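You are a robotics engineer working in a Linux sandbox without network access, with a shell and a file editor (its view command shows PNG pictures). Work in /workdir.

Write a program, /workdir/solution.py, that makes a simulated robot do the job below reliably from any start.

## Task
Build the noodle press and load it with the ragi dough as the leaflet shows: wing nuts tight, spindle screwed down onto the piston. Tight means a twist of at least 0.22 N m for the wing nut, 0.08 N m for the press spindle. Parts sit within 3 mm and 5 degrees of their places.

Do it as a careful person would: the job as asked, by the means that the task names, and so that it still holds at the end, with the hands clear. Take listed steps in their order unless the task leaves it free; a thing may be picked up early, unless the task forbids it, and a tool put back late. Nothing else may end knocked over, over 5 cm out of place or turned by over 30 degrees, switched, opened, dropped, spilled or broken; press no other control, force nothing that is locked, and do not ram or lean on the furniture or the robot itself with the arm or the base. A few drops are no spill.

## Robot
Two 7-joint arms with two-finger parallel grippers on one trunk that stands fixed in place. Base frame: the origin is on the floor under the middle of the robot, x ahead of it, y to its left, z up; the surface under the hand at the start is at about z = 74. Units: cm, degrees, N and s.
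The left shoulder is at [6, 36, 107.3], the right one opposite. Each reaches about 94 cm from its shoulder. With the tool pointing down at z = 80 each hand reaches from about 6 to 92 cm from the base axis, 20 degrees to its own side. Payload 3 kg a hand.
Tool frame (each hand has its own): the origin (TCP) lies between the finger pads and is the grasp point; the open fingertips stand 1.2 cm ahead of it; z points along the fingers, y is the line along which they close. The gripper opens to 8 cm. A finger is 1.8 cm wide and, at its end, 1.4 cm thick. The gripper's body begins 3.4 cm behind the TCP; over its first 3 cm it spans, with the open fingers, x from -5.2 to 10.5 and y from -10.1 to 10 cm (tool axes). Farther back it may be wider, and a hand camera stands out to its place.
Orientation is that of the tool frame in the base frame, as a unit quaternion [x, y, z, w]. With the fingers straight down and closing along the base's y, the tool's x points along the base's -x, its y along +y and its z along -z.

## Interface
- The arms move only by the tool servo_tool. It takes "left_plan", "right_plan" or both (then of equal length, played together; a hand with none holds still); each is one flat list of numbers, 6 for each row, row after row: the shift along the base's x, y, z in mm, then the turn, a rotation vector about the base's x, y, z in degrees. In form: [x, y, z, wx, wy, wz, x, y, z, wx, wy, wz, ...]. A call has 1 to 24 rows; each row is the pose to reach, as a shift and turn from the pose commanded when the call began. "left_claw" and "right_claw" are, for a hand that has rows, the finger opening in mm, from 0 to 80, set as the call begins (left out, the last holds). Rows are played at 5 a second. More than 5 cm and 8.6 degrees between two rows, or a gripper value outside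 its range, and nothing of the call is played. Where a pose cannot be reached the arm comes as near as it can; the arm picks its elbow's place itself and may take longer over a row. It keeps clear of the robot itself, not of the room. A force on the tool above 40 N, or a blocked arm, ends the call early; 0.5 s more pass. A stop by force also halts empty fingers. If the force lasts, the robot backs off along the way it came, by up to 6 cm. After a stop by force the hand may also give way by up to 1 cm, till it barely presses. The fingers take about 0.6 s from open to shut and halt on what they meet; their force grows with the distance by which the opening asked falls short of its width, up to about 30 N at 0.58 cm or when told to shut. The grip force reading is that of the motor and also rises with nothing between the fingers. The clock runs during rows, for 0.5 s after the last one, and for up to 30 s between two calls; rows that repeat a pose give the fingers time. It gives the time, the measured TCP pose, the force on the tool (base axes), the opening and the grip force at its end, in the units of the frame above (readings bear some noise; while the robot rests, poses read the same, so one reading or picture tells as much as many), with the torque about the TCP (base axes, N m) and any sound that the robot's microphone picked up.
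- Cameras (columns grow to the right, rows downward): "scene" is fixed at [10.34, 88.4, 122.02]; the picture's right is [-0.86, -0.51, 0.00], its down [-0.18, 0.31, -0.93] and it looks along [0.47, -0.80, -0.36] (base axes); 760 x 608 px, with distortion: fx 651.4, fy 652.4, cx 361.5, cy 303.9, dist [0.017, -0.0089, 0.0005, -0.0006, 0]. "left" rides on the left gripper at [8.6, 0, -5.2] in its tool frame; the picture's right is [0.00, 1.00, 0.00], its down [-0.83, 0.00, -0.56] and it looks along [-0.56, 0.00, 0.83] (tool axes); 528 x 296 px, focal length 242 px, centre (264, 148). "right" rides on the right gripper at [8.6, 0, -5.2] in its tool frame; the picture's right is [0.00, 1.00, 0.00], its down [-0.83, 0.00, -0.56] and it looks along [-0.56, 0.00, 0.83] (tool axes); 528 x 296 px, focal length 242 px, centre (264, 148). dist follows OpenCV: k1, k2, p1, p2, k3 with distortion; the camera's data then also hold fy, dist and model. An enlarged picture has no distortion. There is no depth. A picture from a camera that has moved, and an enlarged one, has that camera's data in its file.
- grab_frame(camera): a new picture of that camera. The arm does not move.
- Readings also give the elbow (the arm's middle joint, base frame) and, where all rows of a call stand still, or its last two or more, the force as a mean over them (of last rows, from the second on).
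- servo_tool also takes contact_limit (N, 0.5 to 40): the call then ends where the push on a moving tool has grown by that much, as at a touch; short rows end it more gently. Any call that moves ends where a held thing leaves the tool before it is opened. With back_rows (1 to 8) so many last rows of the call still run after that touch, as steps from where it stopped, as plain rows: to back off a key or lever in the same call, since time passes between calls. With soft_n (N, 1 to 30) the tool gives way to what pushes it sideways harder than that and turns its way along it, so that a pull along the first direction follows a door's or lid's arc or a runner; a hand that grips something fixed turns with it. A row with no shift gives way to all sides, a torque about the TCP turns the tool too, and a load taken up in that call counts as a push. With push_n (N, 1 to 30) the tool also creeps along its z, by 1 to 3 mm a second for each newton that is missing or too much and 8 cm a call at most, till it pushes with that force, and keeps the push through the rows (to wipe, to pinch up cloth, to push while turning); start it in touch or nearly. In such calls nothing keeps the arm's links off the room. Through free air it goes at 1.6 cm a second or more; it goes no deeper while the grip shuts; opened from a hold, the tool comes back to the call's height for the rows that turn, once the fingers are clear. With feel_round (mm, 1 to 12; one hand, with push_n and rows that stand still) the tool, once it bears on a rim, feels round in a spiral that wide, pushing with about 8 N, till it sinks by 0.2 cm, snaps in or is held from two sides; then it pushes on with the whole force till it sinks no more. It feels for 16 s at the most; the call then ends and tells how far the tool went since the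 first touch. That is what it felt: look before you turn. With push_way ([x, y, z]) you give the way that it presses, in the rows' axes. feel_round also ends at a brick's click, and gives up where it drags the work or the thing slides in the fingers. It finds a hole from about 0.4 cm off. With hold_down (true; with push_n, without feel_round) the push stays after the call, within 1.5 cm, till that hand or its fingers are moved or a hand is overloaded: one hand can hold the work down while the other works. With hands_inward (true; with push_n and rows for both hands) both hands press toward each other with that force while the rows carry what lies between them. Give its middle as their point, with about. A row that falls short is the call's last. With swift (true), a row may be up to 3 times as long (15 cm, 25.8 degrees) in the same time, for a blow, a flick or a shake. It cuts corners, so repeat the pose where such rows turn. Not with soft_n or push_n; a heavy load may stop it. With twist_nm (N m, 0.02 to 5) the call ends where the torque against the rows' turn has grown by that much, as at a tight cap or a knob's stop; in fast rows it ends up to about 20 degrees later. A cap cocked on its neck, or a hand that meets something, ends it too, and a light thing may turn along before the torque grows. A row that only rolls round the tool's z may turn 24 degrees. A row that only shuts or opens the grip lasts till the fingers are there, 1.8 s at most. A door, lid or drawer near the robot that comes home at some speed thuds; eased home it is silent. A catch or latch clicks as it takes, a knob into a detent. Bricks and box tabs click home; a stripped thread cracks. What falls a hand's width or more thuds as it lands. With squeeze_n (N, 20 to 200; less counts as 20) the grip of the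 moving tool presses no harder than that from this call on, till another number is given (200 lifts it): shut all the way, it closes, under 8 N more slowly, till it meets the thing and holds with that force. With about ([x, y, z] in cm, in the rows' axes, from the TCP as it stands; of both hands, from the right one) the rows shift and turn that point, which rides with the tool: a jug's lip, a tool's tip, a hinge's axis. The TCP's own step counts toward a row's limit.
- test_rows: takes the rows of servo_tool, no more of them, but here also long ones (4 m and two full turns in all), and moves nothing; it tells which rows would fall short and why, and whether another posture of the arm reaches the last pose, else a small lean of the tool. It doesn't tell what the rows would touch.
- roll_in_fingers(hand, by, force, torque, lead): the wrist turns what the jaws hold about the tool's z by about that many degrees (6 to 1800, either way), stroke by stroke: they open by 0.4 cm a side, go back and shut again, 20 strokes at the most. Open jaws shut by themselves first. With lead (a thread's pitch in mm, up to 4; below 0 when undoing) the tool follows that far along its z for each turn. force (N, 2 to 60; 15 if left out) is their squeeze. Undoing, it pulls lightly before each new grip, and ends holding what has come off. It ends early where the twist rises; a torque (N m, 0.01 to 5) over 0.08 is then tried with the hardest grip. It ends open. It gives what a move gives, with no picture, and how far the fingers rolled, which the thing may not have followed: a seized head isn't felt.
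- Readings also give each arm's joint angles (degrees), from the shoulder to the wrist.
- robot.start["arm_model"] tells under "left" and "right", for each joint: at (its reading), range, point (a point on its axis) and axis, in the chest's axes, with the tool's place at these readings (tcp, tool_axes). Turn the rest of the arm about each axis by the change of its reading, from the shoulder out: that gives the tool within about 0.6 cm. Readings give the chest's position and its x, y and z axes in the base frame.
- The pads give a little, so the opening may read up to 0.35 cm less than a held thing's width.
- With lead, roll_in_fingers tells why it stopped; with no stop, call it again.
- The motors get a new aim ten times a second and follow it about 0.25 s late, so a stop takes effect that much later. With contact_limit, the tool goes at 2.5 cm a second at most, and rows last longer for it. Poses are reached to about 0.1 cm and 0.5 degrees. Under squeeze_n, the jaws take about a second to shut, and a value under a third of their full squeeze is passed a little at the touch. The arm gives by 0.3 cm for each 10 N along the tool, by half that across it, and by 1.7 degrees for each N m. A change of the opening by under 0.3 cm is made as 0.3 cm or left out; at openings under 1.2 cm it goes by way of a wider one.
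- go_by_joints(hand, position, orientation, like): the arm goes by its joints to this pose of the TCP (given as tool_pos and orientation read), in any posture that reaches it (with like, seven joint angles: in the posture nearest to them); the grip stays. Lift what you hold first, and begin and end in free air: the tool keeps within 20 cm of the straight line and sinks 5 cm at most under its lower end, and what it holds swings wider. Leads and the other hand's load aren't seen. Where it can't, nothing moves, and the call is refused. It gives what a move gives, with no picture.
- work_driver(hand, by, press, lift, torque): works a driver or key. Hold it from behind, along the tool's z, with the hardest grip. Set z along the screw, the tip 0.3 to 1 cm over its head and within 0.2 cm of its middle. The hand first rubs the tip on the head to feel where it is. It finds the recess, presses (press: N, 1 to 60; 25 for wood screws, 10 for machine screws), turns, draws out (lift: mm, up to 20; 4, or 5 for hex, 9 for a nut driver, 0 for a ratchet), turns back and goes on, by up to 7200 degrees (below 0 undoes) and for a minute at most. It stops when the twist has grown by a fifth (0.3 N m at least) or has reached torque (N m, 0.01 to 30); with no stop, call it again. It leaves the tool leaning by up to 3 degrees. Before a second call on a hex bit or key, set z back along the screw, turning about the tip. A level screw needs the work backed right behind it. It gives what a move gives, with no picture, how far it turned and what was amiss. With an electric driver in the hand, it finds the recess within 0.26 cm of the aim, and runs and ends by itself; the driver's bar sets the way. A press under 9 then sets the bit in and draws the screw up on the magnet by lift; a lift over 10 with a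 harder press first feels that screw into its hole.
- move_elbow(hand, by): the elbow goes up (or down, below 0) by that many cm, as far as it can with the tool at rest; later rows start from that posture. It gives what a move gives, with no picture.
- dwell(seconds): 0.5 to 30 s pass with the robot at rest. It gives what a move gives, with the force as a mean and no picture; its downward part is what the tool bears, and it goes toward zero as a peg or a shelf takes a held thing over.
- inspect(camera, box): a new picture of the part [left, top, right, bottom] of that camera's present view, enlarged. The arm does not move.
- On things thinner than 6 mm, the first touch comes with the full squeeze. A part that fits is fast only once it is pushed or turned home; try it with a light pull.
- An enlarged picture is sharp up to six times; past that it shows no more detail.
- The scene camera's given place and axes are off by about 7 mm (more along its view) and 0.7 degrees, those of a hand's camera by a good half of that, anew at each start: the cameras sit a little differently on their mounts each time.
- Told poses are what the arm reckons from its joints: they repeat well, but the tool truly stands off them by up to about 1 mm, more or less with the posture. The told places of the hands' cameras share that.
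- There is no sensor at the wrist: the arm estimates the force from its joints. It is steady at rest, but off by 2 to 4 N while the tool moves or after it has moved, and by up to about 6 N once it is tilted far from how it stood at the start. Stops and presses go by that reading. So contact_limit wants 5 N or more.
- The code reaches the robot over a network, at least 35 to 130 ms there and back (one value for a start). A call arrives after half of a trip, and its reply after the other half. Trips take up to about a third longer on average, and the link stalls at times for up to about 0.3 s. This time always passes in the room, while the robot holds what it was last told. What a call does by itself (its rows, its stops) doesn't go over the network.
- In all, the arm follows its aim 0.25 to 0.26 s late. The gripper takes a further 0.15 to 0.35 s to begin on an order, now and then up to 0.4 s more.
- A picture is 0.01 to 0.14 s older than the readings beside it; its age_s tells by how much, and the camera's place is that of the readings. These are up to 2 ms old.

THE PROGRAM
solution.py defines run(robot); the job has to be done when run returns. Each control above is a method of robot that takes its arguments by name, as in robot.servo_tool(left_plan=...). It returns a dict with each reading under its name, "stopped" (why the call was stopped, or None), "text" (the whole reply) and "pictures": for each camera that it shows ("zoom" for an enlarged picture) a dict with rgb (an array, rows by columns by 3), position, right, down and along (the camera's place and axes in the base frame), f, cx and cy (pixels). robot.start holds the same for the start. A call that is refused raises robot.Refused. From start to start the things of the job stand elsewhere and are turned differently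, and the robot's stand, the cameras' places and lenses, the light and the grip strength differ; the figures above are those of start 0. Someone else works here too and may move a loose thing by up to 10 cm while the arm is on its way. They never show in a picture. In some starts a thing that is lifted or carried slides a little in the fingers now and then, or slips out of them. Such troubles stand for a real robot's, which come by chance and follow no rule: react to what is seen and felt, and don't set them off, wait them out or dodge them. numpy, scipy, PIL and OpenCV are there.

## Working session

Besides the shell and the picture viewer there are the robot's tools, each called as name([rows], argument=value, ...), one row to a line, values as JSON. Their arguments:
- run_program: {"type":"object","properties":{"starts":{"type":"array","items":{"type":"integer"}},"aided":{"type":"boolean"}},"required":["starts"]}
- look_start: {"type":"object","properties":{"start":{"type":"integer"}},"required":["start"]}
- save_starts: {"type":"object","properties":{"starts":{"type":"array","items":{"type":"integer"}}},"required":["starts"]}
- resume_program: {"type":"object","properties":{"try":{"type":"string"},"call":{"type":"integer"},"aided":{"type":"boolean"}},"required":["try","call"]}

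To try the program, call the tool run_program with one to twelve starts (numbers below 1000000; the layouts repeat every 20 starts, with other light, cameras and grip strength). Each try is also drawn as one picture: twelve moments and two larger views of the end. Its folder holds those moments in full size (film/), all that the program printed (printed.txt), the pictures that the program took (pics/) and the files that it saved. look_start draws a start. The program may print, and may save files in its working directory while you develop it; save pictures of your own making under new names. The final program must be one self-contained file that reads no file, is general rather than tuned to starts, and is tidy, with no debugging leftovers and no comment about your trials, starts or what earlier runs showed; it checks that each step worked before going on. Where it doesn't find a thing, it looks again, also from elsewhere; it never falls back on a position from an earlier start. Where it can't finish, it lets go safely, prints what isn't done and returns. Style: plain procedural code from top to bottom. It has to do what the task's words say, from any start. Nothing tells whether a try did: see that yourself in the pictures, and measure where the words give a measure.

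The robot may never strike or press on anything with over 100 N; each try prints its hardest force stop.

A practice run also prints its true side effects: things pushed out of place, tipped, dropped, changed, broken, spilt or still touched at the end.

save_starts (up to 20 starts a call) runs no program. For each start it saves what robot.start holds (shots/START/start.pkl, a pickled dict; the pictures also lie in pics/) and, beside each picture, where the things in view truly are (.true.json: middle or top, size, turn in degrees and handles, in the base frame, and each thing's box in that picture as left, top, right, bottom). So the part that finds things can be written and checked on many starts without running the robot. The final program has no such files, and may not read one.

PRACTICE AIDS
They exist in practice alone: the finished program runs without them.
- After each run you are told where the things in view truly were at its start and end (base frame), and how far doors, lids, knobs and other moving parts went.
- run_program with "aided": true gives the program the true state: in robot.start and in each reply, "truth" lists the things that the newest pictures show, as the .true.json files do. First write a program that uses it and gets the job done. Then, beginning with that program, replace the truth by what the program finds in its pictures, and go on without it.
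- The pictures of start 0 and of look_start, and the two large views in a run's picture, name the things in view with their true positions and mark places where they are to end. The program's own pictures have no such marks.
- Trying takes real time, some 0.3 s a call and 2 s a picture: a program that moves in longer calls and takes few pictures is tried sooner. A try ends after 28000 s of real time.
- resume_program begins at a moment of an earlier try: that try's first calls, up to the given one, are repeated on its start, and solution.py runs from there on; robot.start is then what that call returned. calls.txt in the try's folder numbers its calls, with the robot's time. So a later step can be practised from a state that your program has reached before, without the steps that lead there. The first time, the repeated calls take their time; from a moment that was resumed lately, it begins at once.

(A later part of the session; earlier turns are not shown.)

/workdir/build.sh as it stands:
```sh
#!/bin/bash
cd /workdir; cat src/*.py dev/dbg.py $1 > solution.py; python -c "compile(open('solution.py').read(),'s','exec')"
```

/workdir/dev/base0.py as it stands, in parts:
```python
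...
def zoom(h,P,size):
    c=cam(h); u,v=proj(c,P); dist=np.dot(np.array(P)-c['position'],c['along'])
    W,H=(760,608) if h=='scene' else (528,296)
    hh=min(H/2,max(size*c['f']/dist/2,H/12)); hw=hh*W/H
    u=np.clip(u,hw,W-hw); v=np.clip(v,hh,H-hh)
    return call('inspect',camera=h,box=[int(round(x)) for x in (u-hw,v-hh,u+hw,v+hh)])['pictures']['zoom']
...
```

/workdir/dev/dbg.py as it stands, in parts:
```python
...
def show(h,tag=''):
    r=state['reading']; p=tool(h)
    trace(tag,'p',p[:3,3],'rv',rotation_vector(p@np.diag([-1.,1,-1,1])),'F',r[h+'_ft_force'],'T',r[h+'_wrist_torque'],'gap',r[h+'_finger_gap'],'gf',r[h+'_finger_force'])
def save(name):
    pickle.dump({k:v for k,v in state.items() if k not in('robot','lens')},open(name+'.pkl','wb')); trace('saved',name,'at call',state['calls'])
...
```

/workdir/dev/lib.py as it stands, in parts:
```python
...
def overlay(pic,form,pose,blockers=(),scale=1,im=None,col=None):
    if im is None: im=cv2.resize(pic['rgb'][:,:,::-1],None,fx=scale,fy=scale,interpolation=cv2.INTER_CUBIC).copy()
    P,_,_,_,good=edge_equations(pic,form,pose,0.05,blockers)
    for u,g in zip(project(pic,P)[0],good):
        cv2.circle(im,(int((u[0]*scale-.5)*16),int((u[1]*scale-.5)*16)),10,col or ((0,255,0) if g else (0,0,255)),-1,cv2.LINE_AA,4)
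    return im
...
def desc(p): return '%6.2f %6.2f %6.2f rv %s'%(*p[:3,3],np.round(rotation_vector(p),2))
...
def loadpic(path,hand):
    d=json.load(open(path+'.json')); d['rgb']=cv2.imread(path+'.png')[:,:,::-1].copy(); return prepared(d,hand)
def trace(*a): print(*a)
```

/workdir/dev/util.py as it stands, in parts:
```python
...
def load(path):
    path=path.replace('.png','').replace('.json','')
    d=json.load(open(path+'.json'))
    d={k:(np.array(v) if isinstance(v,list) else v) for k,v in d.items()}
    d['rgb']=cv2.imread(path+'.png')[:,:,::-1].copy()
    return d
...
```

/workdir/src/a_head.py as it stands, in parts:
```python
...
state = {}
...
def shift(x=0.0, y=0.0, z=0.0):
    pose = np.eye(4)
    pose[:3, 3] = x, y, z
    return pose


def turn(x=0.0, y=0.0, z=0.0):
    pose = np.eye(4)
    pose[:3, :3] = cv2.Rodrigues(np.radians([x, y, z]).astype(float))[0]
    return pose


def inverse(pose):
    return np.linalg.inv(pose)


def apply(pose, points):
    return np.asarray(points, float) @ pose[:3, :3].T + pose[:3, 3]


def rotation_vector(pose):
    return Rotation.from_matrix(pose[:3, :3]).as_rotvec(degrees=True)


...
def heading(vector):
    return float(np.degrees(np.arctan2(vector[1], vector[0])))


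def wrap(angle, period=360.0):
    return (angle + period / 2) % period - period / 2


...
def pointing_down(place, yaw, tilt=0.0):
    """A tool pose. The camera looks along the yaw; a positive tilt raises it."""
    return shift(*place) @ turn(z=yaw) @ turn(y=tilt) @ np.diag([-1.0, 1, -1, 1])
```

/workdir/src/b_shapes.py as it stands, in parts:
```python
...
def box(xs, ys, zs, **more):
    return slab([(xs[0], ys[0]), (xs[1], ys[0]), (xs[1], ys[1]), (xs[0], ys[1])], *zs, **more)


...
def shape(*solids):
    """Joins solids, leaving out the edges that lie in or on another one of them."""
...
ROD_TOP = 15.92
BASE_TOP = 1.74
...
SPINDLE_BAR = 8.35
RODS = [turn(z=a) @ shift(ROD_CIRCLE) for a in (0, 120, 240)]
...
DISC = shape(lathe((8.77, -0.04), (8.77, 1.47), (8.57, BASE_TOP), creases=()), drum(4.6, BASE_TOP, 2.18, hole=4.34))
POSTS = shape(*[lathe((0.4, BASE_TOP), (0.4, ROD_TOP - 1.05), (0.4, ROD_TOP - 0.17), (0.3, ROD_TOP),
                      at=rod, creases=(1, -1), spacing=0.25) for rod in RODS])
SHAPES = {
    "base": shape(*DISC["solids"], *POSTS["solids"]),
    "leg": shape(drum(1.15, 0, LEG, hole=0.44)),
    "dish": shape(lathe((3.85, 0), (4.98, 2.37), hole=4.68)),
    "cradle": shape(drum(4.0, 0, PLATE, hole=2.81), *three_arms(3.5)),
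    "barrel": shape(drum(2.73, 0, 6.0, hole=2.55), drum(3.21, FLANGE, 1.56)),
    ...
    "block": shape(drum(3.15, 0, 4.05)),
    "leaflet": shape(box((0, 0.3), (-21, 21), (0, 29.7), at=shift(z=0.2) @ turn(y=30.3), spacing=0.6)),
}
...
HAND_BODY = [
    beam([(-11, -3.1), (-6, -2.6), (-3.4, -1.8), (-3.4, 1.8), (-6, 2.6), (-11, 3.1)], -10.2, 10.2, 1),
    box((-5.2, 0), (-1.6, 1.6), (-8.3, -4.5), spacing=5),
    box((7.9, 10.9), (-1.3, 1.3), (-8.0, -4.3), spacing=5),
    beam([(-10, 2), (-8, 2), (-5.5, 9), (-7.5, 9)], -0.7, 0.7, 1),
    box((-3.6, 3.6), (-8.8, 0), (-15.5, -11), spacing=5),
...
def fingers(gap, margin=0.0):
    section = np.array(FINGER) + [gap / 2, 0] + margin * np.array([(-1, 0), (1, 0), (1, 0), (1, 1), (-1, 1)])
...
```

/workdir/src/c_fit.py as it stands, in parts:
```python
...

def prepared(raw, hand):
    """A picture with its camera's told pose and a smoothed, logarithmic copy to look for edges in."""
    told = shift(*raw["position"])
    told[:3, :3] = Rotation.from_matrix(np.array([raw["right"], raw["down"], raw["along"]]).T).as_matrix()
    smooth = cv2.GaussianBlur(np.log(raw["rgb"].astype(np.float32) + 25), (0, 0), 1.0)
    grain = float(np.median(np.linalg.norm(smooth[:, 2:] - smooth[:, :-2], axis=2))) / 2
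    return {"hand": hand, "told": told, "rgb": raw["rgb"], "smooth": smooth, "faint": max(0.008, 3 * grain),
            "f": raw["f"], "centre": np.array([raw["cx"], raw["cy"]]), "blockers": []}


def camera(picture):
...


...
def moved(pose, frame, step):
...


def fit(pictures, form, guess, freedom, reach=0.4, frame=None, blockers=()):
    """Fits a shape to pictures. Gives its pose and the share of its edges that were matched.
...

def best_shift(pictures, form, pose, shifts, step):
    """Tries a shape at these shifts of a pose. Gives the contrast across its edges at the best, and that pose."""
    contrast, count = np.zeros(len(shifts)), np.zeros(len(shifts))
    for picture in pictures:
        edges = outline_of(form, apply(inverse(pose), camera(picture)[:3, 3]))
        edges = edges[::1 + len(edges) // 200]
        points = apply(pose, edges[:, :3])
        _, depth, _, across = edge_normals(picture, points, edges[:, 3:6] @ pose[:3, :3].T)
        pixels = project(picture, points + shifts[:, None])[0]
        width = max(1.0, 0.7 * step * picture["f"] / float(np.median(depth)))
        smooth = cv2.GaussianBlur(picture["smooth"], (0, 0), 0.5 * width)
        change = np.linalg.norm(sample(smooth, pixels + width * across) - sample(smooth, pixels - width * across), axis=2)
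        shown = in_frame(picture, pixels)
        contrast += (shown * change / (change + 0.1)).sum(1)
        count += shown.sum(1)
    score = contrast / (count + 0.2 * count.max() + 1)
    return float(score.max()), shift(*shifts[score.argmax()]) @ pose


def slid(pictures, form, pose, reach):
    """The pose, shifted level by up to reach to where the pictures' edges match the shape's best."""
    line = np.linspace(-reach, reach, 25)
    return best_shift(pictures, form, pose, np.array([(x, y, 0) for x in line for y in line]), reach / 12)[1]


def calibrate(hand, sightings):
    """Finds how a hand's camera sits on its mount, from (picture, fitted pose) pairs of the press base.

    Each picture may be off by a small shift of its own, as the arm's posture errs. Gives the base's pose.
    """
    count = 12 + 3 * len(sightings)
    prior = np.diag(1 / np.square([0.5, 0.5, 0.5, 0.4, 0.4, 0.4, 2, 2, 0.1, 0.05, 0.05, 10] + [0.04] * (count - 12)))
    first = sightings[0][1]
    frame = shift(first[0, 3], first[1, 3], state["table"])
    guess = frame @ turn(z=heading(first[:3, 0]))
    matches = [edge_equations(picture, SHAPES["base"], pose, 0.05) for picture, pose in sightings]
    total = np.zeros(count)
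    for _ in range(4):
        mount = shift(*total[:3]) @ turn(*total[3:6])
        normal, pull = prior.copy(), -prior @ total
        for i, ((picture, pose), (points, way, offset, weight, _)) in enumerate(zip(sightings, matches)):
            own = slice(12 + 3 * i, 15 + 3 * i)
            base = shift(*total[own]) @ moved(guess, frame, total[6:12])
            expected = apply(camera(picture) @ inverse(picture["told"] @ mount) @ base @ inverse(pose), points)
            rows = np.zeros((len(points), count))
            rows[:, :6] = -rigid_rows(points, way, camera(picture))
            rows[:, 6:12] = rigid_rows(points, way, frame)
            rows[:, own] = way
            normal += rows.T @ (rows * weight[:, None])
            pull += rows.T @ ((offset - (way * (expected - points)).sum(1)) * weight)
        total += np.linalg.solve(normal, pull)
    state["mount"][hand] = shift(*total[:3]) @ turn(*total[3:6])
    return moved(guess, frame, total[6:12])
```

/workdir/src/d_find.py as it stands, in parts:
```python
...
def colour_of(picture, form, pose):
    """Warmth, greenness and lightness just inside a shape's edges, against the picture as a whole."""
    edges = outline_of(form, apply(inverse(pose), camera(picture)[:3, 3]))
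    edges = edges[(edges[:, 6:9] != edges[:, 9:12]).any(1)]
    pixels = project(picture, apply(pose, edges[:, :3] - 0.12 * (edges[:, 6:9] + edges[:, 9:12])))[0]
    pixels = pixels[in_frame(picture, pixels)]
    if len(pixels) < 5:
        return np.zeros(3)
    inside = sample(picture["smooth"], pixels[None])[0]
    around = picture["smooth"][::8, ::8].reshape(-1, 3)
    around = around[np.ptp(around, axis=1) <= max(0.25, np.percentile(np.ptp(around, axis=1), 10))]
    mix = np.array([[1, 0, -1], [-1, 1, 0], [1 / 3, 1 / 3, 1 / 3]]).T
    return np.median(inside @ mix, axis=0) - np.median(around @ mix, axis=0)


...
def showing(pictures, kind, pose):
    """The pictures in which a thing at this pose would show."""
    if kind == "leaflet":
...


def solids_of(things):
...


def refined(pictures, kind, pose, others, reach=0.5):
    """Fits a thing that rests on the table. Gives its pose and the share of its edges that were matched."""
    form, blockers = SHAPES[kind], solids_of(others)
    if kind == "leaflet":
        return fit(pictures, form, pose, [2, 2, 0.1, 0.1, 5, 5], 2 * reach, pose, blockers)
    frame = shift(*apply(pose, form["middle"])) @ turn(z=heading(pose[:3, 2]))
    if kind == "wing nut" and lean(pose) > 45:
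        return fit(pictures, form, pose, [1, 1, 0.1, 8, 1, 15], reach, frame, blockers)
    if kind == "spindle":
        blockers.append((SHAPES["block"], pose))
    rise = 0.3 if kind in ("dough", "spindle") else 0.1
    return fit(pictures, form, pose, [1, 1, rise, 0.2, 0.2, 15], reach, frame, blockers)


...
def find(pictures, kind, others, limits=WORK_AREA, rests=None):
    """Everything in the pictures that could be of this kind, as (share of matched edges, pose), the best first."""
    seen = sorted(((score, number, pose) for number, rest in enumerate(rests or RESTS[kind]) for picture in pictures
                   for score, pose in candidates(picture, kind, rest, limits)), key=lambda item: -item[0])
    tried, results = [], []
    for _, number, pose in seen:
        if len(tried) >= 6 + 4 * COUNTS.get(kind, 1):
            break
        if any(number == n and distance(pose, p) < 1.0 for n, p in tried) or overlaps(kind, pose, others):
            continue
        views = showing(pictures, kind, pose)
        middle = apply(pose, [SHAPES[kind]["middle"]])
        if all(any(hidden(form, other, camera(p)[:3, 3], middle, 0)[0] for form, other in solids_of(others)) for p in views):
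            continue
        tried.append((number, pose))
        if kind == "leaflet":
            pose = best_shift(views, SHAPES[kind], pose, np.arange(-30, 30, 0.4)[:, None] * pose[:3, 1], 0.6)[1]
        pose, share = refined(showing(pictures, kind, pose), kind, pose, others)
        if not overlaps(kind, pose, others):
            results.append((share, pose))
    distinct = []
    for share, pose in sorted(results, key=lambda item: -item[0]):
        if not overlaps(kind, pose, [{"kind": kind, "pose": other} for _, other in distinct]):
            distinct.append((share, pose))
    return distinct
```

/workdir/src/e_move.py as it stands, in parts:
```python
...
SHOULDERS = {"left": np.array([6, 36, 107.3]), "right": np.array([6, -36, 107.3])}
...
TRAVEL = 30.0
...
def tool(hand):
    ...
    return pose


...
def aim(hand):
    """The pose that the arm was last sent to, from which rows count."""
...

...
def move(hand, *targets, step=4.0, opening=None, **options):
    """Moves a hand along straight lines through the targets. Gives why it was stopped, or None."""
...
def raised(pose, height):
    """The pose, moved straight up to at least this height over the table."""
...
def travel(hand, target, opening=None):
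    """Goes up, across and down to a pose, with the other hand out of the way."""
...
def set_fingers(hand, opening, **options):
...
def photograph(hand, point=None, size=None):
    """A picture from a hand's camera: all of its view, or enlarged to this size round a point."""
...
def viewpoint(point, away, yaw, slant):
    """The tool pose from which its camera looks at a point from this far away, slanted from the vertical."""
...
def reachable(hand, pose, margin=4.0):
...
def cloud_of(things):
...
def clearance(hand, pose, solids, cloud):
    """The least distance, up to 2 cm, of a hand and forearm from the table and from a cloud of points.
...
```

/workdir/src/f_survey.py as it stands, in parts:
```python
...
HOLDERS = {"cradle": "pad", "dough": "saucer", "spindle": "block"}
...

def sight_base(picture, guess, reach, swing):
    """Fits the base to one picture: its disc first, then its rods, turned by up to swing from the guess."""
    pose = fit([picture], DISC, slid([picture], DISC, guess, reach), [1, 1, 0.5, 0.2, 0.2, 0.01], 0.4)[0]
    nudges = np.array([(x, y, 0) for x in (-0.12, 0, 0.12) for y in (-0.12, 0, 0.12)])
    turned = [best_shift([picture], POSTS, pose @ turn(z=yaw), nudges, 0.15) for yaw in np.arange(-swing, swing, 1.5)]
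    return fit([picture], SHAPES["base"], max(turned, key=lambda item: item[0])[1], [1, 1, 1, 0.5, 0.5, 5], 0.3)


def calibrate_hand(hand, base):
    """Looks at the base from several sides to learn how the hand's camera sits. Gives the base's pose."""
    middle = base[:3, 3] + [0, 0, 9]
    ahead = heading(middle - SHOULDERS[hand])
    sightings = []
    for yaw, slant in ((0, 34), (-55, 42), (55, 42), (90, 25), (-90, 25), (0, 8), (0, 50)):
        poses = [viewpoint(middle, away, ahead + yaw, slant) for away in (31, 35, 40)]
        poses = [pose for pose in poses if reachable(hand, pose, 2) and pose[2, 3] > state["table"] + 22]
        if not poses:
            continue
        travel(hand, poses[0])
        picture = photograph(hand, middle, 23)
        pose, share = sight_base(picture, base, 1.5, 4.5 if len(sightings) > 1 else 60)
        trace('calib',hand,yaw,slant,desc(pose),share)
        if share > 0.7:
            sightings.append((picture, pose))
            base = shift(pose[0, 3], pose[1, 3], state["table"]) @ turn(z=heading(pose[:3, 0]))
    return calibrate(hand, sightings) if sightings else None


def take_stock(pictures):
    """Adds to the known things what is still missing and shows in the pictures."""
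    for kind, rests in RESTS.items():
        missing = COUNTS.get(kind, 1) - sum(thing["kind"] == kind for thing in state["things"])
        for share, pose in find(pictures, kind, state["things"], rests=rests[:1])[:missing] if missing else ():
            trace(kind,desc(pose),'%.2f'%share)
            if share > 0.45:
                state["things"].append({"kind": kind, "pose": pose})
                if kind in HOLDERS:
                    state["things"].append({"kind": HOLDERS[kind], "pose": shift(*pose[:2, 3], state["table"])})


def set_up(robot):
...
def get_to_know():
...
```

View /tmp/m1.png

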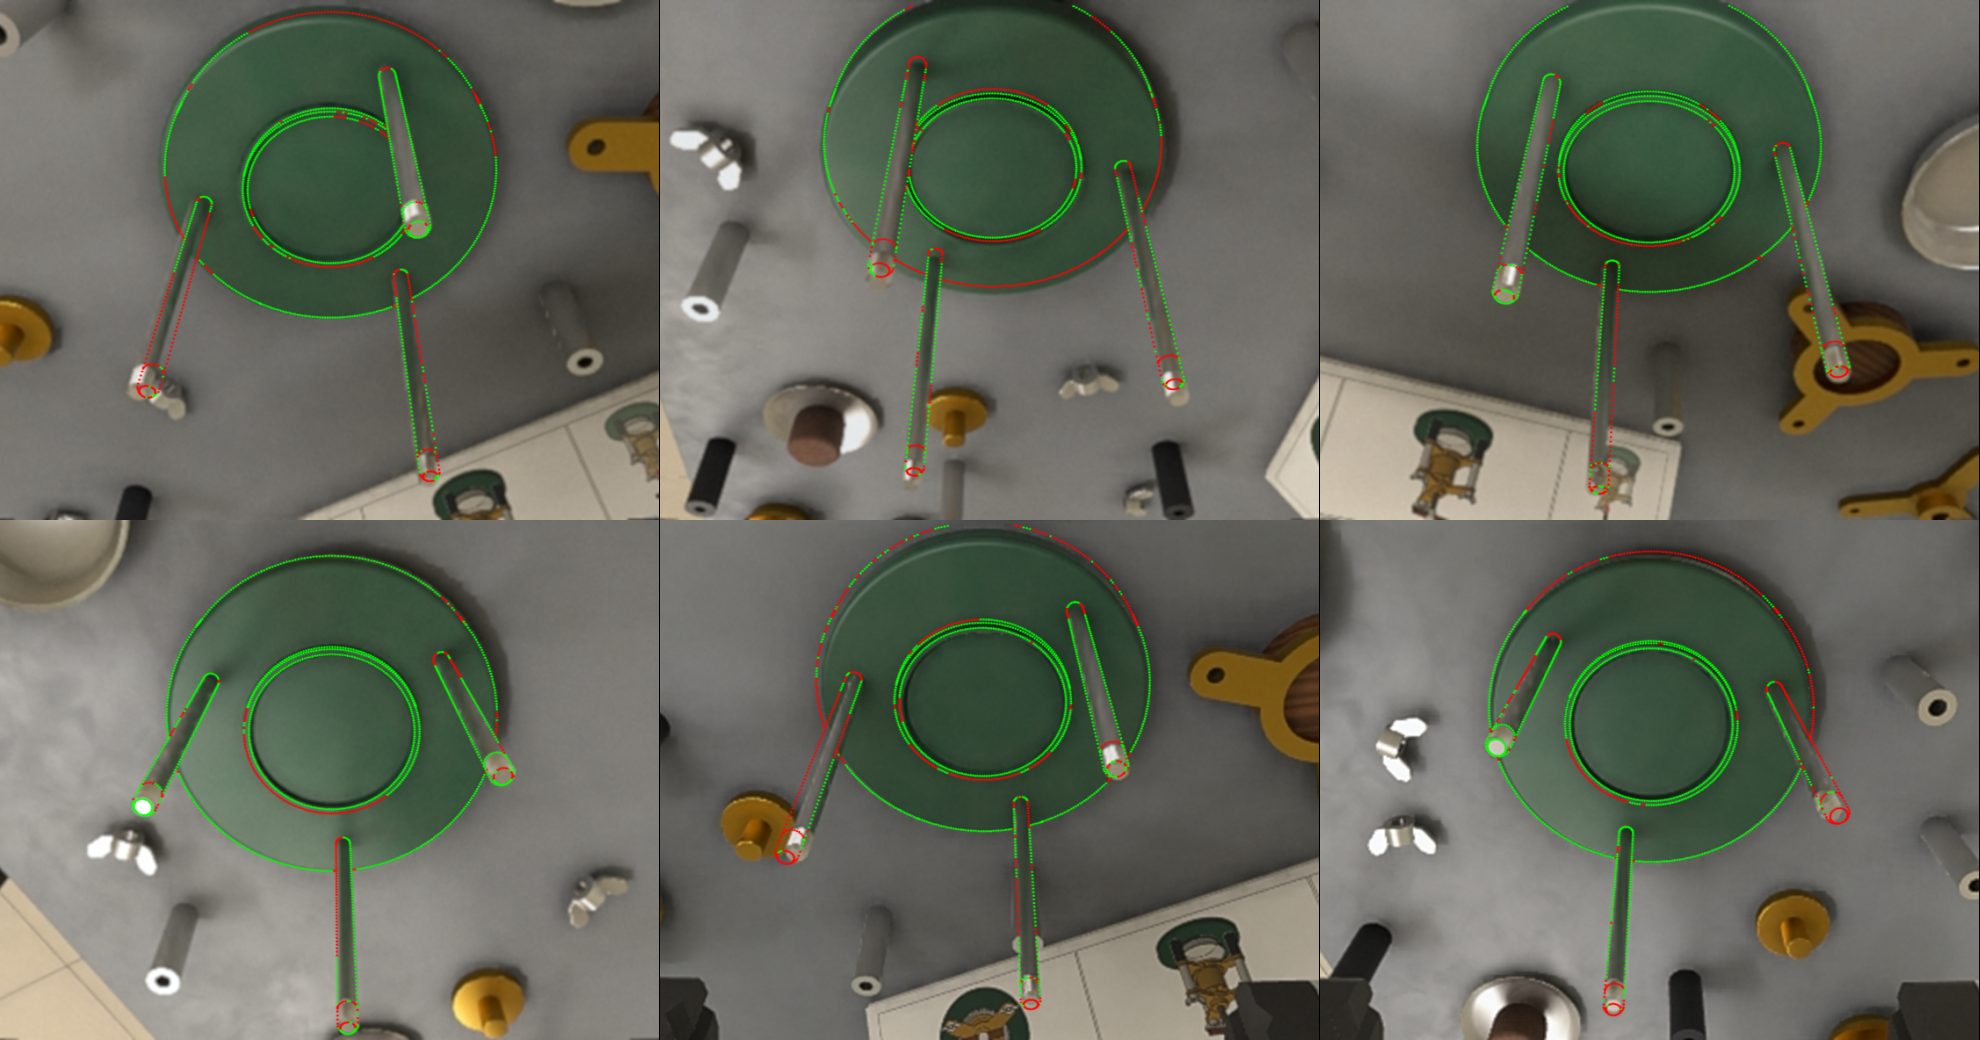

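```bash
cd /workdir && python - <<'EOF'
s=open('src/f_survey.py').read()
i=s.index('def sight_base('); j=s.index('def calibrate_hand(')
s=s[:i]+'''def sight_base(picture, guess, reach, swing):
    """Fits the base to one picture: its disc first, then its rods, turned by up to swing from the guess."""
    starts = [slid([picture], DISC, shift(z=rise) @ guess, reach) for rise in (-0.6, 0, 0.6)]
    pose = max((fit([picture], DISC, start, [1, 1, 1, 0.1, 0.1, 0.01], 0.4) for start in starts), key=share_of)[0]
    nudges = np.array([(x, y, 0) for x in (-0.12, 0, 0.12) for y in (-0.12, 0, 0.12)])
    turned = [best_shift([picture], POSTS, pose @ turn(z=yaw), nudges, 0.15) for yaw in np.arange(-swing, swing, 1.5)]
    pose = max(turned, key=share_of)[0]
    return max((fit([picture], SHAPES["base"], pose, [1, 1, 1, 0.5, 0.5, 5], reach) for reach in (0.3, 0.7)), key=share_of)


'''+s[j:]
open('src/f_survey.py','w').write(s)
s=open('src/c_fit.py').read()
s=s.replace('''Gives the contrast across its edges at the best, and that pose."""''','''Gives the best pose and the contrast across its edges there."""''')
s=s.replace("return float(score.max()), shift(*shifts[score.argmax()]) @ pose","return shift(*shifts[score.argmax()]) @ pose, float(score.max())")
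s=s.replace("reach / 12)[1]","reach / 12)[0]")
s=s.replace('def best_shift(','''def share_of(result):
    return result[1]


def best_shift(''')
s=s.replace('''    smooth = cv2.GaussianBlur(np.log(raw["rgb"].astype(np.float32) + 25), (0, 0), 1.0)
''','''    smooth = cv2.GaussianBlur(np.log(raw["rgb"].astype(np.float32) + 25), (0, 0), 1.0)
    smooth += TINT * (smooth - smooth.mean(2, keepdims=True))
''').replace('def prepared(','TINT = 1.0\n\n\ndef prepared(')
open('src/c_fit.py','w').write(s)
s=open('src/d_find.py').read()
s=s.replace('pose[:3, 1], 0.6)[1]','pose[:3, 1], 0.6)[0]')
s=s.replace("np.ptp(around, axis=1) <= max(0.25,","np.ptp(around, axis=1) <= max(0.5,").replace("mix = np.array([[1, 0, -1], [-1, 1, 0], [1 / 3, 1 / 3, 1 / 3]]).T","mix = np.array([[1, 0, -1], [-1, 1, 0], [1, 1, 1]]).T / [1 + TINT, 1 + TINT, 3]")
open('src/d_find.py','w').write(s)
EOF
cat > dev/t9.py <<'EOF'
exec(open('dev/lib.py').read())
TINT=float(sys.argv[1])
for s,b in ((0,shift(61.9,4.9,74)),(7,shift(65.0,16.2,74))):
    F=sorted(glob.glob(f'runs/009_start{s}/pics/*zoom.png'))
    for f in F[20:]:
        t=time.time(); pic=loadpic(f[:-4],'left'); p,q=sight_base(pic,b,1.5,60); print(desc(p),'%.2f %.3f'%(q,pic['faint']))
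EOF
export OMP_NUM_THREADS=1; python dev/t9.py 0 > /tmp/a.txt & python dev/t9.py 1 > /tmp/b.txt; wait; paste /tmp/a.txt /tmp/b.txt
```

```text
 61.68   4.45  73.18 rv [-0.22 -0.41  6.59] 0.80 0.017	 61.54   4.51  73.51 rv [-0.15 -0.1   6.48] 0.78 0.020
 61.43   4.49  73.90 rv [-0.18  0.19  6.27] 0.84 0.017	 61.44   4.49  73.89 rv [-0.2   0.2   6.29] 0.84 0.020
 61.43   4.44  74.88 rv [ 0.05 -0.03  6.17] 0.82 0.018	 61.43   4.43  74.87 rv [ 0.03 -0.01  6.16] 0.83 0.021
 61.48   4.62  74.90 rv [-0.12 -0.02  5.93] 0.78 0.018	 61.48   4.61  74.88 rv [-0.09 -0.01  5.94] 0.77 0.020
 61.38   4.33  74.80 rv [-0.02  0.19  6.06] 0.84 0.019	 61.38   4.34  74.79 rv [-0.03  0.17  6.14] 0.85 0.022
 61.55   4.48  74.84 rv [0.12 0.08 6.05] 0.88 0.016	 61.55   4.48  74.82 rv [0.1  0.09 6.06] 0.89 0.018
 61.46   4.46  74.92 rv [-0.11  0.    6.1 ] 0.84 0.016	 61.45   4.46  74.91 rv [-0.11 -0.    6.09] 0.85 0.018
 61.71   4.29  74.89 rv [0.07 0.02 6.01] 0.82 0.017	 61.71   4.29  74.88 rv [0.06 0.02 6.01] 0.83 0.020
 61.25   4.57  74.82 rv [0.01 0.05 6.27] 0.79 0.019	 61.26   4.57  74.81 rv [0.01 0.05 6.24] 0.80 0.022
 65.79  15.44  73.50 rv [ 0.23  0.01 -0.78] 0.87 0.019	 65.79  15.43  73.50 rv [ 0.23  0.   -0.81] 0.86 0.022
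 65.49  15.30  73.58 rv [ 0.05 -0.16 -0.76] 0.80 0.020	 65.49  15.30  73.58 rv [ 0.05 -0.16 -0.79] 0.81 0.022
 66.00  15.79  73.51 rv [ 0.17  0.27 -0.76] 0.85 0.019	 66.00  15.80  73.51 rv [ 0.17  0.26 -0.75] 0.86 0.021
 65.87  15.89  73.49 rv [ 0.11  0.2  -0.83] 0.89 0.018	 65.87  15.89  73.48 rv [ 0.1   0.22 -0.83] 0.90 0.021
 65.35  15.60  73.53 rv [-0.13 -0.08 -0.82] 0.88 0.020	 65.35  15.60  73.52 rv [-0.12 -0.07 -0.82] 0.89 0.022
 65.55  15.52  73.49 rv [ 0.13  0.03 -0.93] 0.83 0.016	 65.55  15.52  73.48 rv [ 0.13  0.03 -0.95] 0.85 0.019
 65.98  15.39  73.65 rv [ 0.27  0.01 -0.68] 0.86 0.020	 65.98  15.39  73.65 rv [ 0.27  0.   -0.69] 0.85 0.023
```

```bash
cd /workdir && python - <<'EOF'
s=open('src/f_survey.py').read()
i=s.index('def calibrate_hand('); j=s.index('def take_stock(')
s=s[:i]+'''def calibrate_hand(hand, base):
    """Looks at the base from several sides to learn how the hand's camera sits. Gives the base's pose."""
    middle = base[:3, 3] + [0, 0, 8.5]
    ahead = heading(middle - SHOULDERS[hand])
    pictures = []
    for yaw, slant in ((0, 34), (-55, 42), (55, 42), (90, 25), (-90, 25), (0, 8), (0, 50)):
        poses = [viewpoint(middle, away, ahead + yaw, slant) for away in (31, 35, 40)]
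        poses = [pose for pose in poses if reachable(hand, pose, 2) and pose[2, 3] > state["table"] + 22]
        if poses:
            travel(hand, poses[0])
            pictures.append(photograph(hand, middle, 25))
    fits = [sight_base(picture, base, 1.8, 60) for picture in pictures]
    for _ in range(2):
        good = [(picture, pose) for picture, (pose, share) in zip(pictures, fits)
                if share > max(0.6, max(map(share_of, fits)) - 0.12)]
        if not good:
            return None
        base = calibrate(hand, good)
        fits = [fit([picture], SHAPES["base"], base, [0.3, 0.3, 0.3, 0.2, 0.2, 1], 0.3) for picture in pictures]
        trace('calib',hand,len(good),len(pictures),np.array([np.r_[(inverse(base)@p)[:3,3],q] for p,q in fits]).T.tolist().__repr__() if 0 else ' | '.join(str(np.r_[(inverse(base)@p)[:3,3],q]) for p,q in fits))
    return base


'''+s[j:]
s=s.replace('for rise in (-0.6, 0, 0.6)','for rise in (-1, -0.5, 0, 0.5, 1)')
open('src/f_survey.py','w').write(s)
s=open('src/c_fit.py').read()
s=s.replace('[0.5, 0.5, 0.5, 0.4, 0.4, 0.4, 2, 2, 0.1,','[0.6, 0.6, 0.6, 0.4, 0.4, 0.4, 2, 2, 0.1,')
s=s.replace('''            base = shift(*total[own]) @ moved(guess, frame, total[6:12])
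            expected = apply(camera(picture) @ inverse(picture["told"] @ mount) @ base @ inverse(pose), points)
''','''            base = shift(*total[own]) @ moved(guess, frame, total[6:12])
            base = base @ turn(z=120 * round(rotation_vector(inverse(base) @ pose)[2] / 120))
            expected = apply(camera(picture) @ inverse(picture["told"] @ mount) @ base @ inverse(pose), points)
''')
open('src/c_fit.py','w').write(s)
EOF
cat > dev/t9.py <<'EOF'
exec(open('dev/lib.py').read())
for s in (0,7):
    F=sorted(glob.glob(f'runs/009_start{s}/pics/*zoom.png'))
    st=pickle.load(open(f'runs/009_start{s}/known.pkl','rb'))
    P=[loadpic(f[:-4],'right' if i<8 else 'left') for i,f in enumerate(F[:16])]
    state['mount']=st['mount']
    if s==0: state['mount']['left']=shift(0,0.1,.87)
    p=[t for t in st['things'] if t['kind']=='leaflet'][0]['pose']; p=shift(p[0,3],p[1,3],74)@turn(z=heading(p[:3,0]))
    P=[x for x in showing(P,'leaflet',p) if s==7 or x['hand']=='right']
    for a in range(18,36,2):
        f=shape(box((0, 0.3), (-21, 21), (0, 29.7), at=shift(z=0.2) @ turn(y=a), spacing=0.6))
        q,sc=best_shift(P,f,p,np.array([(x,y,0) for x in np.arange(-1,1.1,.2) for y in np.arange(-1,1.1,.2)]),.2)
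        print(a,'%.2f'%sc,q[:2,3],end=' | ')
    print()
EOF
python dev/t9.py
```

```text
18 0.66 [85.564 -2.816] | 20 0.66 [85.564 -2.816] | 22 0.68 [85.564 -2.816] | 24 0.69 [85.564 -2.816] | 26 0.70 [85.564 -2.816] | 28 0.70 [85.564 -2.816] | 30 0.70 [85.564 -2.816] | 32 0.69 [85.564 -2.816] | 34 0.67 [85.564 -2.816] | 
18 0.61 [85.386 19.522] | 20 0.62 [85.386 19.522] | 22 0.63 [85.386 19.522] | 24 0.64 [85.386 19.522] | 26 0.65 [85.386 19.522] | 28 0.65 [85.386 19.522] | 30 0.64 [85.186 19.522] | 32 0.61 [85.186 19.522] | 34 0.60 [85.386 19.322] | 
```

```bash
cd /workdir && sed -i 's/turn(y=30.3)/turn(y=27.5)/' src/b_shapes.py && sed -i 's/\[2, 2, 0.1, 0.1, 5, 5\]/[2, 2, 0.05, 0.05, 0.5, 5]/' src/d_find.py && cat > src/g_grip.py <<'EOF'
# ---------------------------------------------------------------- choosing grips

# For parts gripped from above across their axis: the height of the grip and their width there.
ACROSS = {"leg": (5.0, 2.3), "sleeve": (5.5, 1.8), "barrel": (5.6, 5.46), "die": (1.75, 4.72), "dough": (2.7, 3.84),
          "piston": (3.1, 1.56), "head plate": (2.15, 3.4)}


def grips(kind):
    """The tool poses, in a part's own frame, in which it can be held, each with the width between the pads."""
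    if kind in ACROSS:
        height, width = ACROSS[kind]
        return [(pointing_down((0, 0, height), yaw), width) for yaw in range(0, 360, 15)]
    if kind == "dish":
        return [(turn(z=a) @ shift(4.78, 0, 2.25) @ turn(y=24) @ pointing_down((0, 0, 0), side), 0.3)
                for a in range(0, 360, 15) for side in (90, -90)]
    if kind == "cradle":
        return [(turn(z=a + b) @ pointing_down((3.38, 0, 1.35), side), 1.2)
                for a in (60, 180, 300) for b in (-25, -12, 0, 12, 25) for side in (90, -90)]
    if kind == "wing nut":
        return [(pointing_down((0, 0, 1.7), yaw), 4.14) for yaw in (90, -90)]
    return [(pointing_down((0, 0, SPINDLE_BAR + 0.1), yaw), 1.96) for yaw in (0, 180)]


def hand_solids(opening):
    return HAND_BODY + fingers(opening)


def others_than(thing):
    return [other for other in state["things"] if other is not thing]


def the(kind):
    return next(thing for thing in state["things"] if thing["kind"] == kind)


def merit(hand, pose, opening, cloud):
    """How good a tool pose is: its clearance, less a little for a wrist turned far. Below zero it won't do."""
    if not reachable(hand, pose) or not reachable(hand, raised(pose, TRAVEL), 1):
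        return -1.0
    room = clearance(hand, pose, hand_solids(opening), cloud)
    ahead = wrap(heading(pose[:3, 1]) - 90 - heading(pose[:3, 3] - SHOULDERS[hand]))
    return room if room < 0.2 else min(room, 1.5) * (1 - abs(ahead) / 720)


EOF
cat > dev/x1.py <<'EOF'
def pick(hand,thing,gi=None,play_=1.6):
    kind=thing['kind']; form=SHAPES[kind]; cloud=cloud_of([t for t in others_than(thing) if t['kind']!=HOLDERS.get(kind)])
    G=grips(kind) if gi is None else gi
    m,g,w=max(((merit(hand,thing['pose']@g,w+play_,cloud),g,w) for g,w in G),key=lambda x:x[0])
    trace('pick',kind,hand,'merit %.2f'%m)
    travel(hand,shift(z=8)@thing['pose']@g,opening=min(8,w+play_))
    pic=photograph(hand,apply(thing['pose'],form['middle']),form['radius']*2+2)
    old=thing['pose']
    p,q=refined([pic],kind,slid([pic],form,old,.8),others_than(thing),.25)
    trace('seen',desc(inverse(old)@p),q); overlay(pic,[(form,p)],'seen '+kind)
    thing['pose']=p
    goal=shift(*p[:2,3],old[2,3])@turn(z=heading(p[:3,0]))@g
    move(hand,shift(z=3)@goal,step=2); move(hand,goal,step=1,contact_limit=8); show(hand,'at')
    held=inverse(tool(hand))@thing['pose']
    return held
def inhand(hand,kind,held,tag='held'):
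    form=SHAPES[kind]; T=tool(hand)
    pic=photograph(hand,apply(T@held,form['middle']),form['radius']*2+1)
    p,q=fit([pic],form,T@held,[.15,.15,.2,2,2,2],.4,T)
    h=inverse(T)@p; trace(tag,'d(tool)',desc(h@inverse(held)),'held',desc(h),'%.2f'%q); overlay(pic,[(form,p)],tag+kind)
    return h
def press_look(hand,kind,held,point,size=6):
    T=tool(hand); base=the('base')
    pics=[photograph(hand),photograph(hand,point,size)]
    bl=[(SHAPES[kind],T@held)]+solids_of([t for t in state['things'] if t.get('built')])
    p,q=fit(pics,SHAPES['base'],base['pose'],[.15,.15,.04,.03,.03,.5],.2,blockers=bl)
    trace('press',desc(inverse(base['pose'])@p),'%.2f'%q)
    for i,pic in enumerate(pics): overlay(pic,[(SHAPES['base'],p),(SHAPES[kind],T@held)],'press%d'%i)
    return p
def run(robot):
    set_up(robot)
    get_to_know()
    save('known')
    hand='left'
    leg=min((t for t in state['things'] if t['kind']=='leg'),key=lambda t:-t['pose'][1,3])
    held=pick(hand,leg)
    set_fingers(hand,0); show(hand,'shut')
    held=inhand(hand,'leg',held,'ontable')
    move(hand,shift(z=5)@aim(hand)); held=inhand(hand,'leg',held,'lifted')
    B=the('base')['pose']; tip=apply(B@RODS[1],[0,0,ROD_TOP])
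    def over(tip,dz,yaw=0):
        P=pointing_down((0,0,0),yaw)@held; P=turn(z=heading(P[:3,0])); return shift(*tip)@shift(z=dz)@P@inverse(held)
    travel(hand,over(tip,1.5)); show(hand,'hover')
    held=inhand(hand,'leg',held,'hover')
    B=press_look(hand,'leg',held,tip); tip=apply(B@RODS[1],[0,0,ROD_TOP])
    move(hand,over(tip,.4)); trace('err',desc(inverse(shift(*tip))@tool(hand)@held))
    state['x']=(held,tip); save('hover')
    move(hand,over(tip,-1.5),step=.3,contact_limit=6); show(hand,'in'); trace('err',desc(inverse(shift(*tip))@tool(hand)@held))
    if (tool(hand)@held)[2,3]<tip[2]-1:
        move(hand,over(tip,-8.0),step=1,contact_limit=8); show(hand,'down')
        set_fingers(hand,3.5); show(hand,'open')
        move(hand,shift(z=8)@aim(hand))
        pic=photograph(hand); overlay(pic,[(SHAPES['leg'],B@RODS[1]@shift(z=BASE_TOP))],'end')
EOF
./build.sh dev/x1.py
```

```text
(no output)
```

run_program(starts=[7])

```text
start 7: the program ran to its end; ended at 139 s after 77 calls; force stops 0; side effects: none; picture: runs/010_start7/film.png
truly, at the start (base frame, cm): press base middle [65.6, 15.7, 82.0], turned -91.0 degrees; steel noodle dish middle [47.3, 29.6, 75.2], turned 160.0 degrees; barrel cradle middle [72.5, 33.6, 75.8], turned -89.0 degrees; head plate middle [80.0, 53.3, 75.0], turned -100.0 degrees; press barrel middle [72.1, -12.6, 77.0], turned -139.0 degrees; noodle die middle [52.1, -22.8, 74.6], turned 100.0 degrees; ragi dough middle [49.8, -2.7, 75.9], turned -77.0 degrees; brass piston middle [69.8, -0.5, 75.6], turned -20.0 degrees; black press leg middle [43.2, 6.9, 76.7], turned -44.0 degrees; steel press sleeve middle [79.3, 13.8, 77.1], turned 37.0 degrees; black press leg middle [61.8, -24.6, 76.7],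 turned -165.0 degrees; steel press sleeve middle [78.9, -21.9, 77.1], turned -62.0 degrees; black press leg middle [61.6, -3.4, 76.7], turned 56.0 degrees; steel press sleeve middle [79.7, 3.2, 77.1], turned -42.0 degrees; wing nut middle [51.7, 18.8, 74.9], turned 47.0 degrees; wing nut middle [58.8, -10.2, 74.9], turned 175.0 degrees
truly, at the end (base frame, cm): press base middle [65.6, 15.7, 82.0], turned -91.0 degrees; steel noodle dish middle [47.3, 29.6, 75.2], turned 160.0 degrees; barrel cradle middle [72.5, 33.6, 75.8], turned -89.0 degrees; head plate middle [80.0, 53.3, 75.0], turned -100.0 degrees; press barrel middle [72.1, -12.6, 77.0], turned -139.0 degrees; noodle die middle [52.1, -22.8, 74.6], turned 100.0 degrees; ragi dough middle [49.8, -2.7, 75.9], turned -77.0 degrees; brass piston middle [69.8, -0.5, 75.6], turned -20.0 degrees; black press leg middle [62.2, 21.6, 78.5], turned -1.0 degrees; steel press sleeve middle [79.3, 13.8, 77.1], turned 37.0 degrees; black press leg middle [61.8, -24.6, 76.7], turned -165.0 degrees; steel press sleeve middle [78.9, -21.9, 77.1], turned -62.0 degrees; black press leg middle [61.6, -3.4, 76.7], turned 56.0 degrees; steel press sleeve middle [79.7, 3.2, 77.1], turned -42.0 degrees; wing nut middle [51.7, 18.8, 74.9], turned 47.0 degrees; wing nut middle [58.8, -10.2, 74.9], turned 175.0 degrees
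```

```bash
cd /workdir; d=$(ls -d runs/*_start7 | tail -1); cut -c1-330 $d/trace.txt; ls $d
```

```text
[43 52] calib right 4 4 [-0.03 -0.04 -0.03  0.87] | [ 0.02  0.01 -0.01  0.84] | [0.   0.02 0.01 0.83] | [0.   0.01 0.03 0.82]
[43 52] calib right 4 4 [-0.03 -0.04 -0.02  0.87] | [ 0.02  0.01 -0.01  0.84] | [0.   0.02 0.01 0.83] | [0.   0.01 0.03 0.82]
[43 52] right mount  -0.38  -0.22   0.14 rv [-0.29 -0.25 -0.12] base  65.51  15.76  74.05 rv [ 0.    0.01 -0.75]
[59 86] calib left 6 7 [-0.03 -0.03 -0.03  0.86] | [ 0.01 -0.02  0.01  0.78] | [ 0.02  0.02 -0.03  0.85] | [-0.    0.04  0.01  0.89] | [0.03 0.   0.05 0.85] | [-0.01  0.01  0.09  0.85] | [ 0.03 -0.02 -0.06  0.83]
[59 86] calib left 7 7 [-0.03 -0.03 -0.03  0.86] | [ 0.01 -0.01  0.01  0.78] | [ 0.02  0.02 -0.03  0.86] | [-0.    0.04  0.01  0.89] | [0.02 0.01 0.05 0.85] | [-0.01  0.01  0.09  0.84] | [ 0.03 -0.02 -0.06  0.83]
[59 86] left mount   0.32   0.02  -0.60 rv [-0.03 -0.14 -0.21] base  65.59  15.73  74.02 rv [ 0.01  0.03 -0.75]
[59 86] leaflet  85.38  19.36  74.07 rv [-0.01 -0.05  7.32] 0.99
[59 86] cradle  70.77  33.62  75.42 rv [0.07 0.12 0.6 ] 0.87
[59 86] head plate  78.25  53.65  73.98 rv [  0.08   0.1  109.97] 0.93
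[59 86] dish  47.18  29.62  74.02 rv [ 0.01 -0.05 -0.9 ] 0.99
[59 86] spindle  60.07  49.53  73.80 rv [-0.03  0.06 92.76] 0.57
[59 86] barrel  72.11 -12.59  74.04 rv [-0.01  0.01 -1.76] 0.67
[59 86] dough  49.70  -2.65  74.56 rv [-0.01 -0.04  1.8 ] 1.00
[59 86] piston  69.64  -0.44  74.03 rv [ 0.03  0.09 -4.82] 0.76
[59 86] die  52.11 -22.69  74.00 rv [-0.    0.01 -0.75] 0.91
[59 86] leg  61.58  -3.29  74.08 rv [ 0.06 -0.24  7.36] 0.96
[59 86] leg  61.84 -24.54  74.08 rv [ -0.1   -0.21 -13.08] 0.96
[59 86] leg  43.20   6.92  74.05 rv [-0.   -0.16 -2.97] 0.94
[59 86] sleeve  79.76   3.15  73.92 rv [-0.12  0.02  2.31] 0.82
[59 86] sleeve  79.28  13.82  74.01 rv [-0.02  0.01  7.03] 0.77
[59 86] sleeve  78.84 -21.93  74.05 rv [-0.03  0.03 -2.  ] 0.76
[59 86] wing nut  50.82  19.56  74.88 rv [85.07 36.78 38.93] 0.80
[59 86] wing nut  58.61 -11.25  74.95 rv [  7.13 125.42 124.72] 0.76
[59 86] wing nut  49.17  14.47  74.91 rv [ 89.12 -14.69 -11.58] 0.69
[59 86] saved known at call 59
[59 86] pick leg left merit 1.49
[61 119] seen   0.10  -0.02  -0.07 rv [-0.02  0.05 -3.35] 0.978021978021978
[63 122] at p [43.24  6.91 79.01] rv [  0.12   0.   -36.25] F [-1.0, 2.0, -0.3] T [-0.01, -0.07, 0.2] gap 3.91 gf 0.2
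[64 124] shut p [43.24  6.91 79.01] rv [  0.12   0.   -36.25] F [-1.0, 2.1, -0.1] T [0.01, -0.08, 0.17] gap 2.2 gf 41.3
[65 124] ontable d(tool)  -0.03   0.02   0.01 rv [0.09 0.13 0.04] held  -0.08   0.02   5.04 rv [ -46.41 -173.88   -0.24] 0.98
[67 125] lifted d(tool)   0.01  -0.00  -0.01 rv [ 0.02 -0.01  0.09] held  -0.07   0.01   5.03 rv [ -46.27 -173.92   -0.28] 0.99
[68 129] hover p [62.2  21.64 96.45] rv [ 0.23  0.11 -0.11] F [-1.7, 1.1, -0.9] T [0.14, -0.1, 0.0] gap 2.17 gf 41.4
[69 129] hover d(tool)  -0.01  -0.05  -0.03 rv [-0.06  0.23  0.11] held  -0.06  -0.03   5.00 rv [ -46.05 -173.77   -0.1 ] 0.98
[71 129] press  -0.01  -0.03   0.01 rv [-0.    0.   -0.03] 0.86
[72 130] err   0.01  -0.06   0.42 rv [ 0.19  0.29 29.46]
[72 130] saved hover at call 72
[73 132] STOP stopped in row 8 (left hand): the force on the tool changed by as much as was asked; the commanded pose now lies on the row's line, as far along as the tool got
[73 132]    > stopped in row 8 (left hand): the force on the tool changed by as much as was asked; the commanded pose now lies on the row's line, as far along as the tool got
[73 132] in p [62.24 21.62 93.84] rv [ 0.23  0.11 -0.23] F [1.1, 2.0, -0.5] T [0.1, 0.03, 0.0] gap 2.17 gf 40.9
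[73 132] err   0.02  -0.03  -1.12 rv [ 0.19  0.29 29.46]
[74 136] down p [62.19 21.67 86.96] rv [ 0.23 -0.46 -0.11] F [1.6, 1.5, -1.1] T [0.0, -0.06, 0.06] gap 2.17 gf 41.0
[75 138] open p [62.19 21.67 86.97] rv [ 0.23 -0.46 -0.11] F [-0.6, 1.0, 0.2] T [0.0, -0.07, 0.06] gap 3.46 gf 0.1
calls.txt
film
film.png
hover.pkl
known.pkl
o0061_seen_leg.jpg
o0065_ontableleg.jpg
o0067_liftedleg.jpg
o0069_hoverleg.jpg
o0071_press0.jpg
o0071_press1.jpg
o0077_end.jpg
pics
printed.txt
solution.py
trace.txt
```

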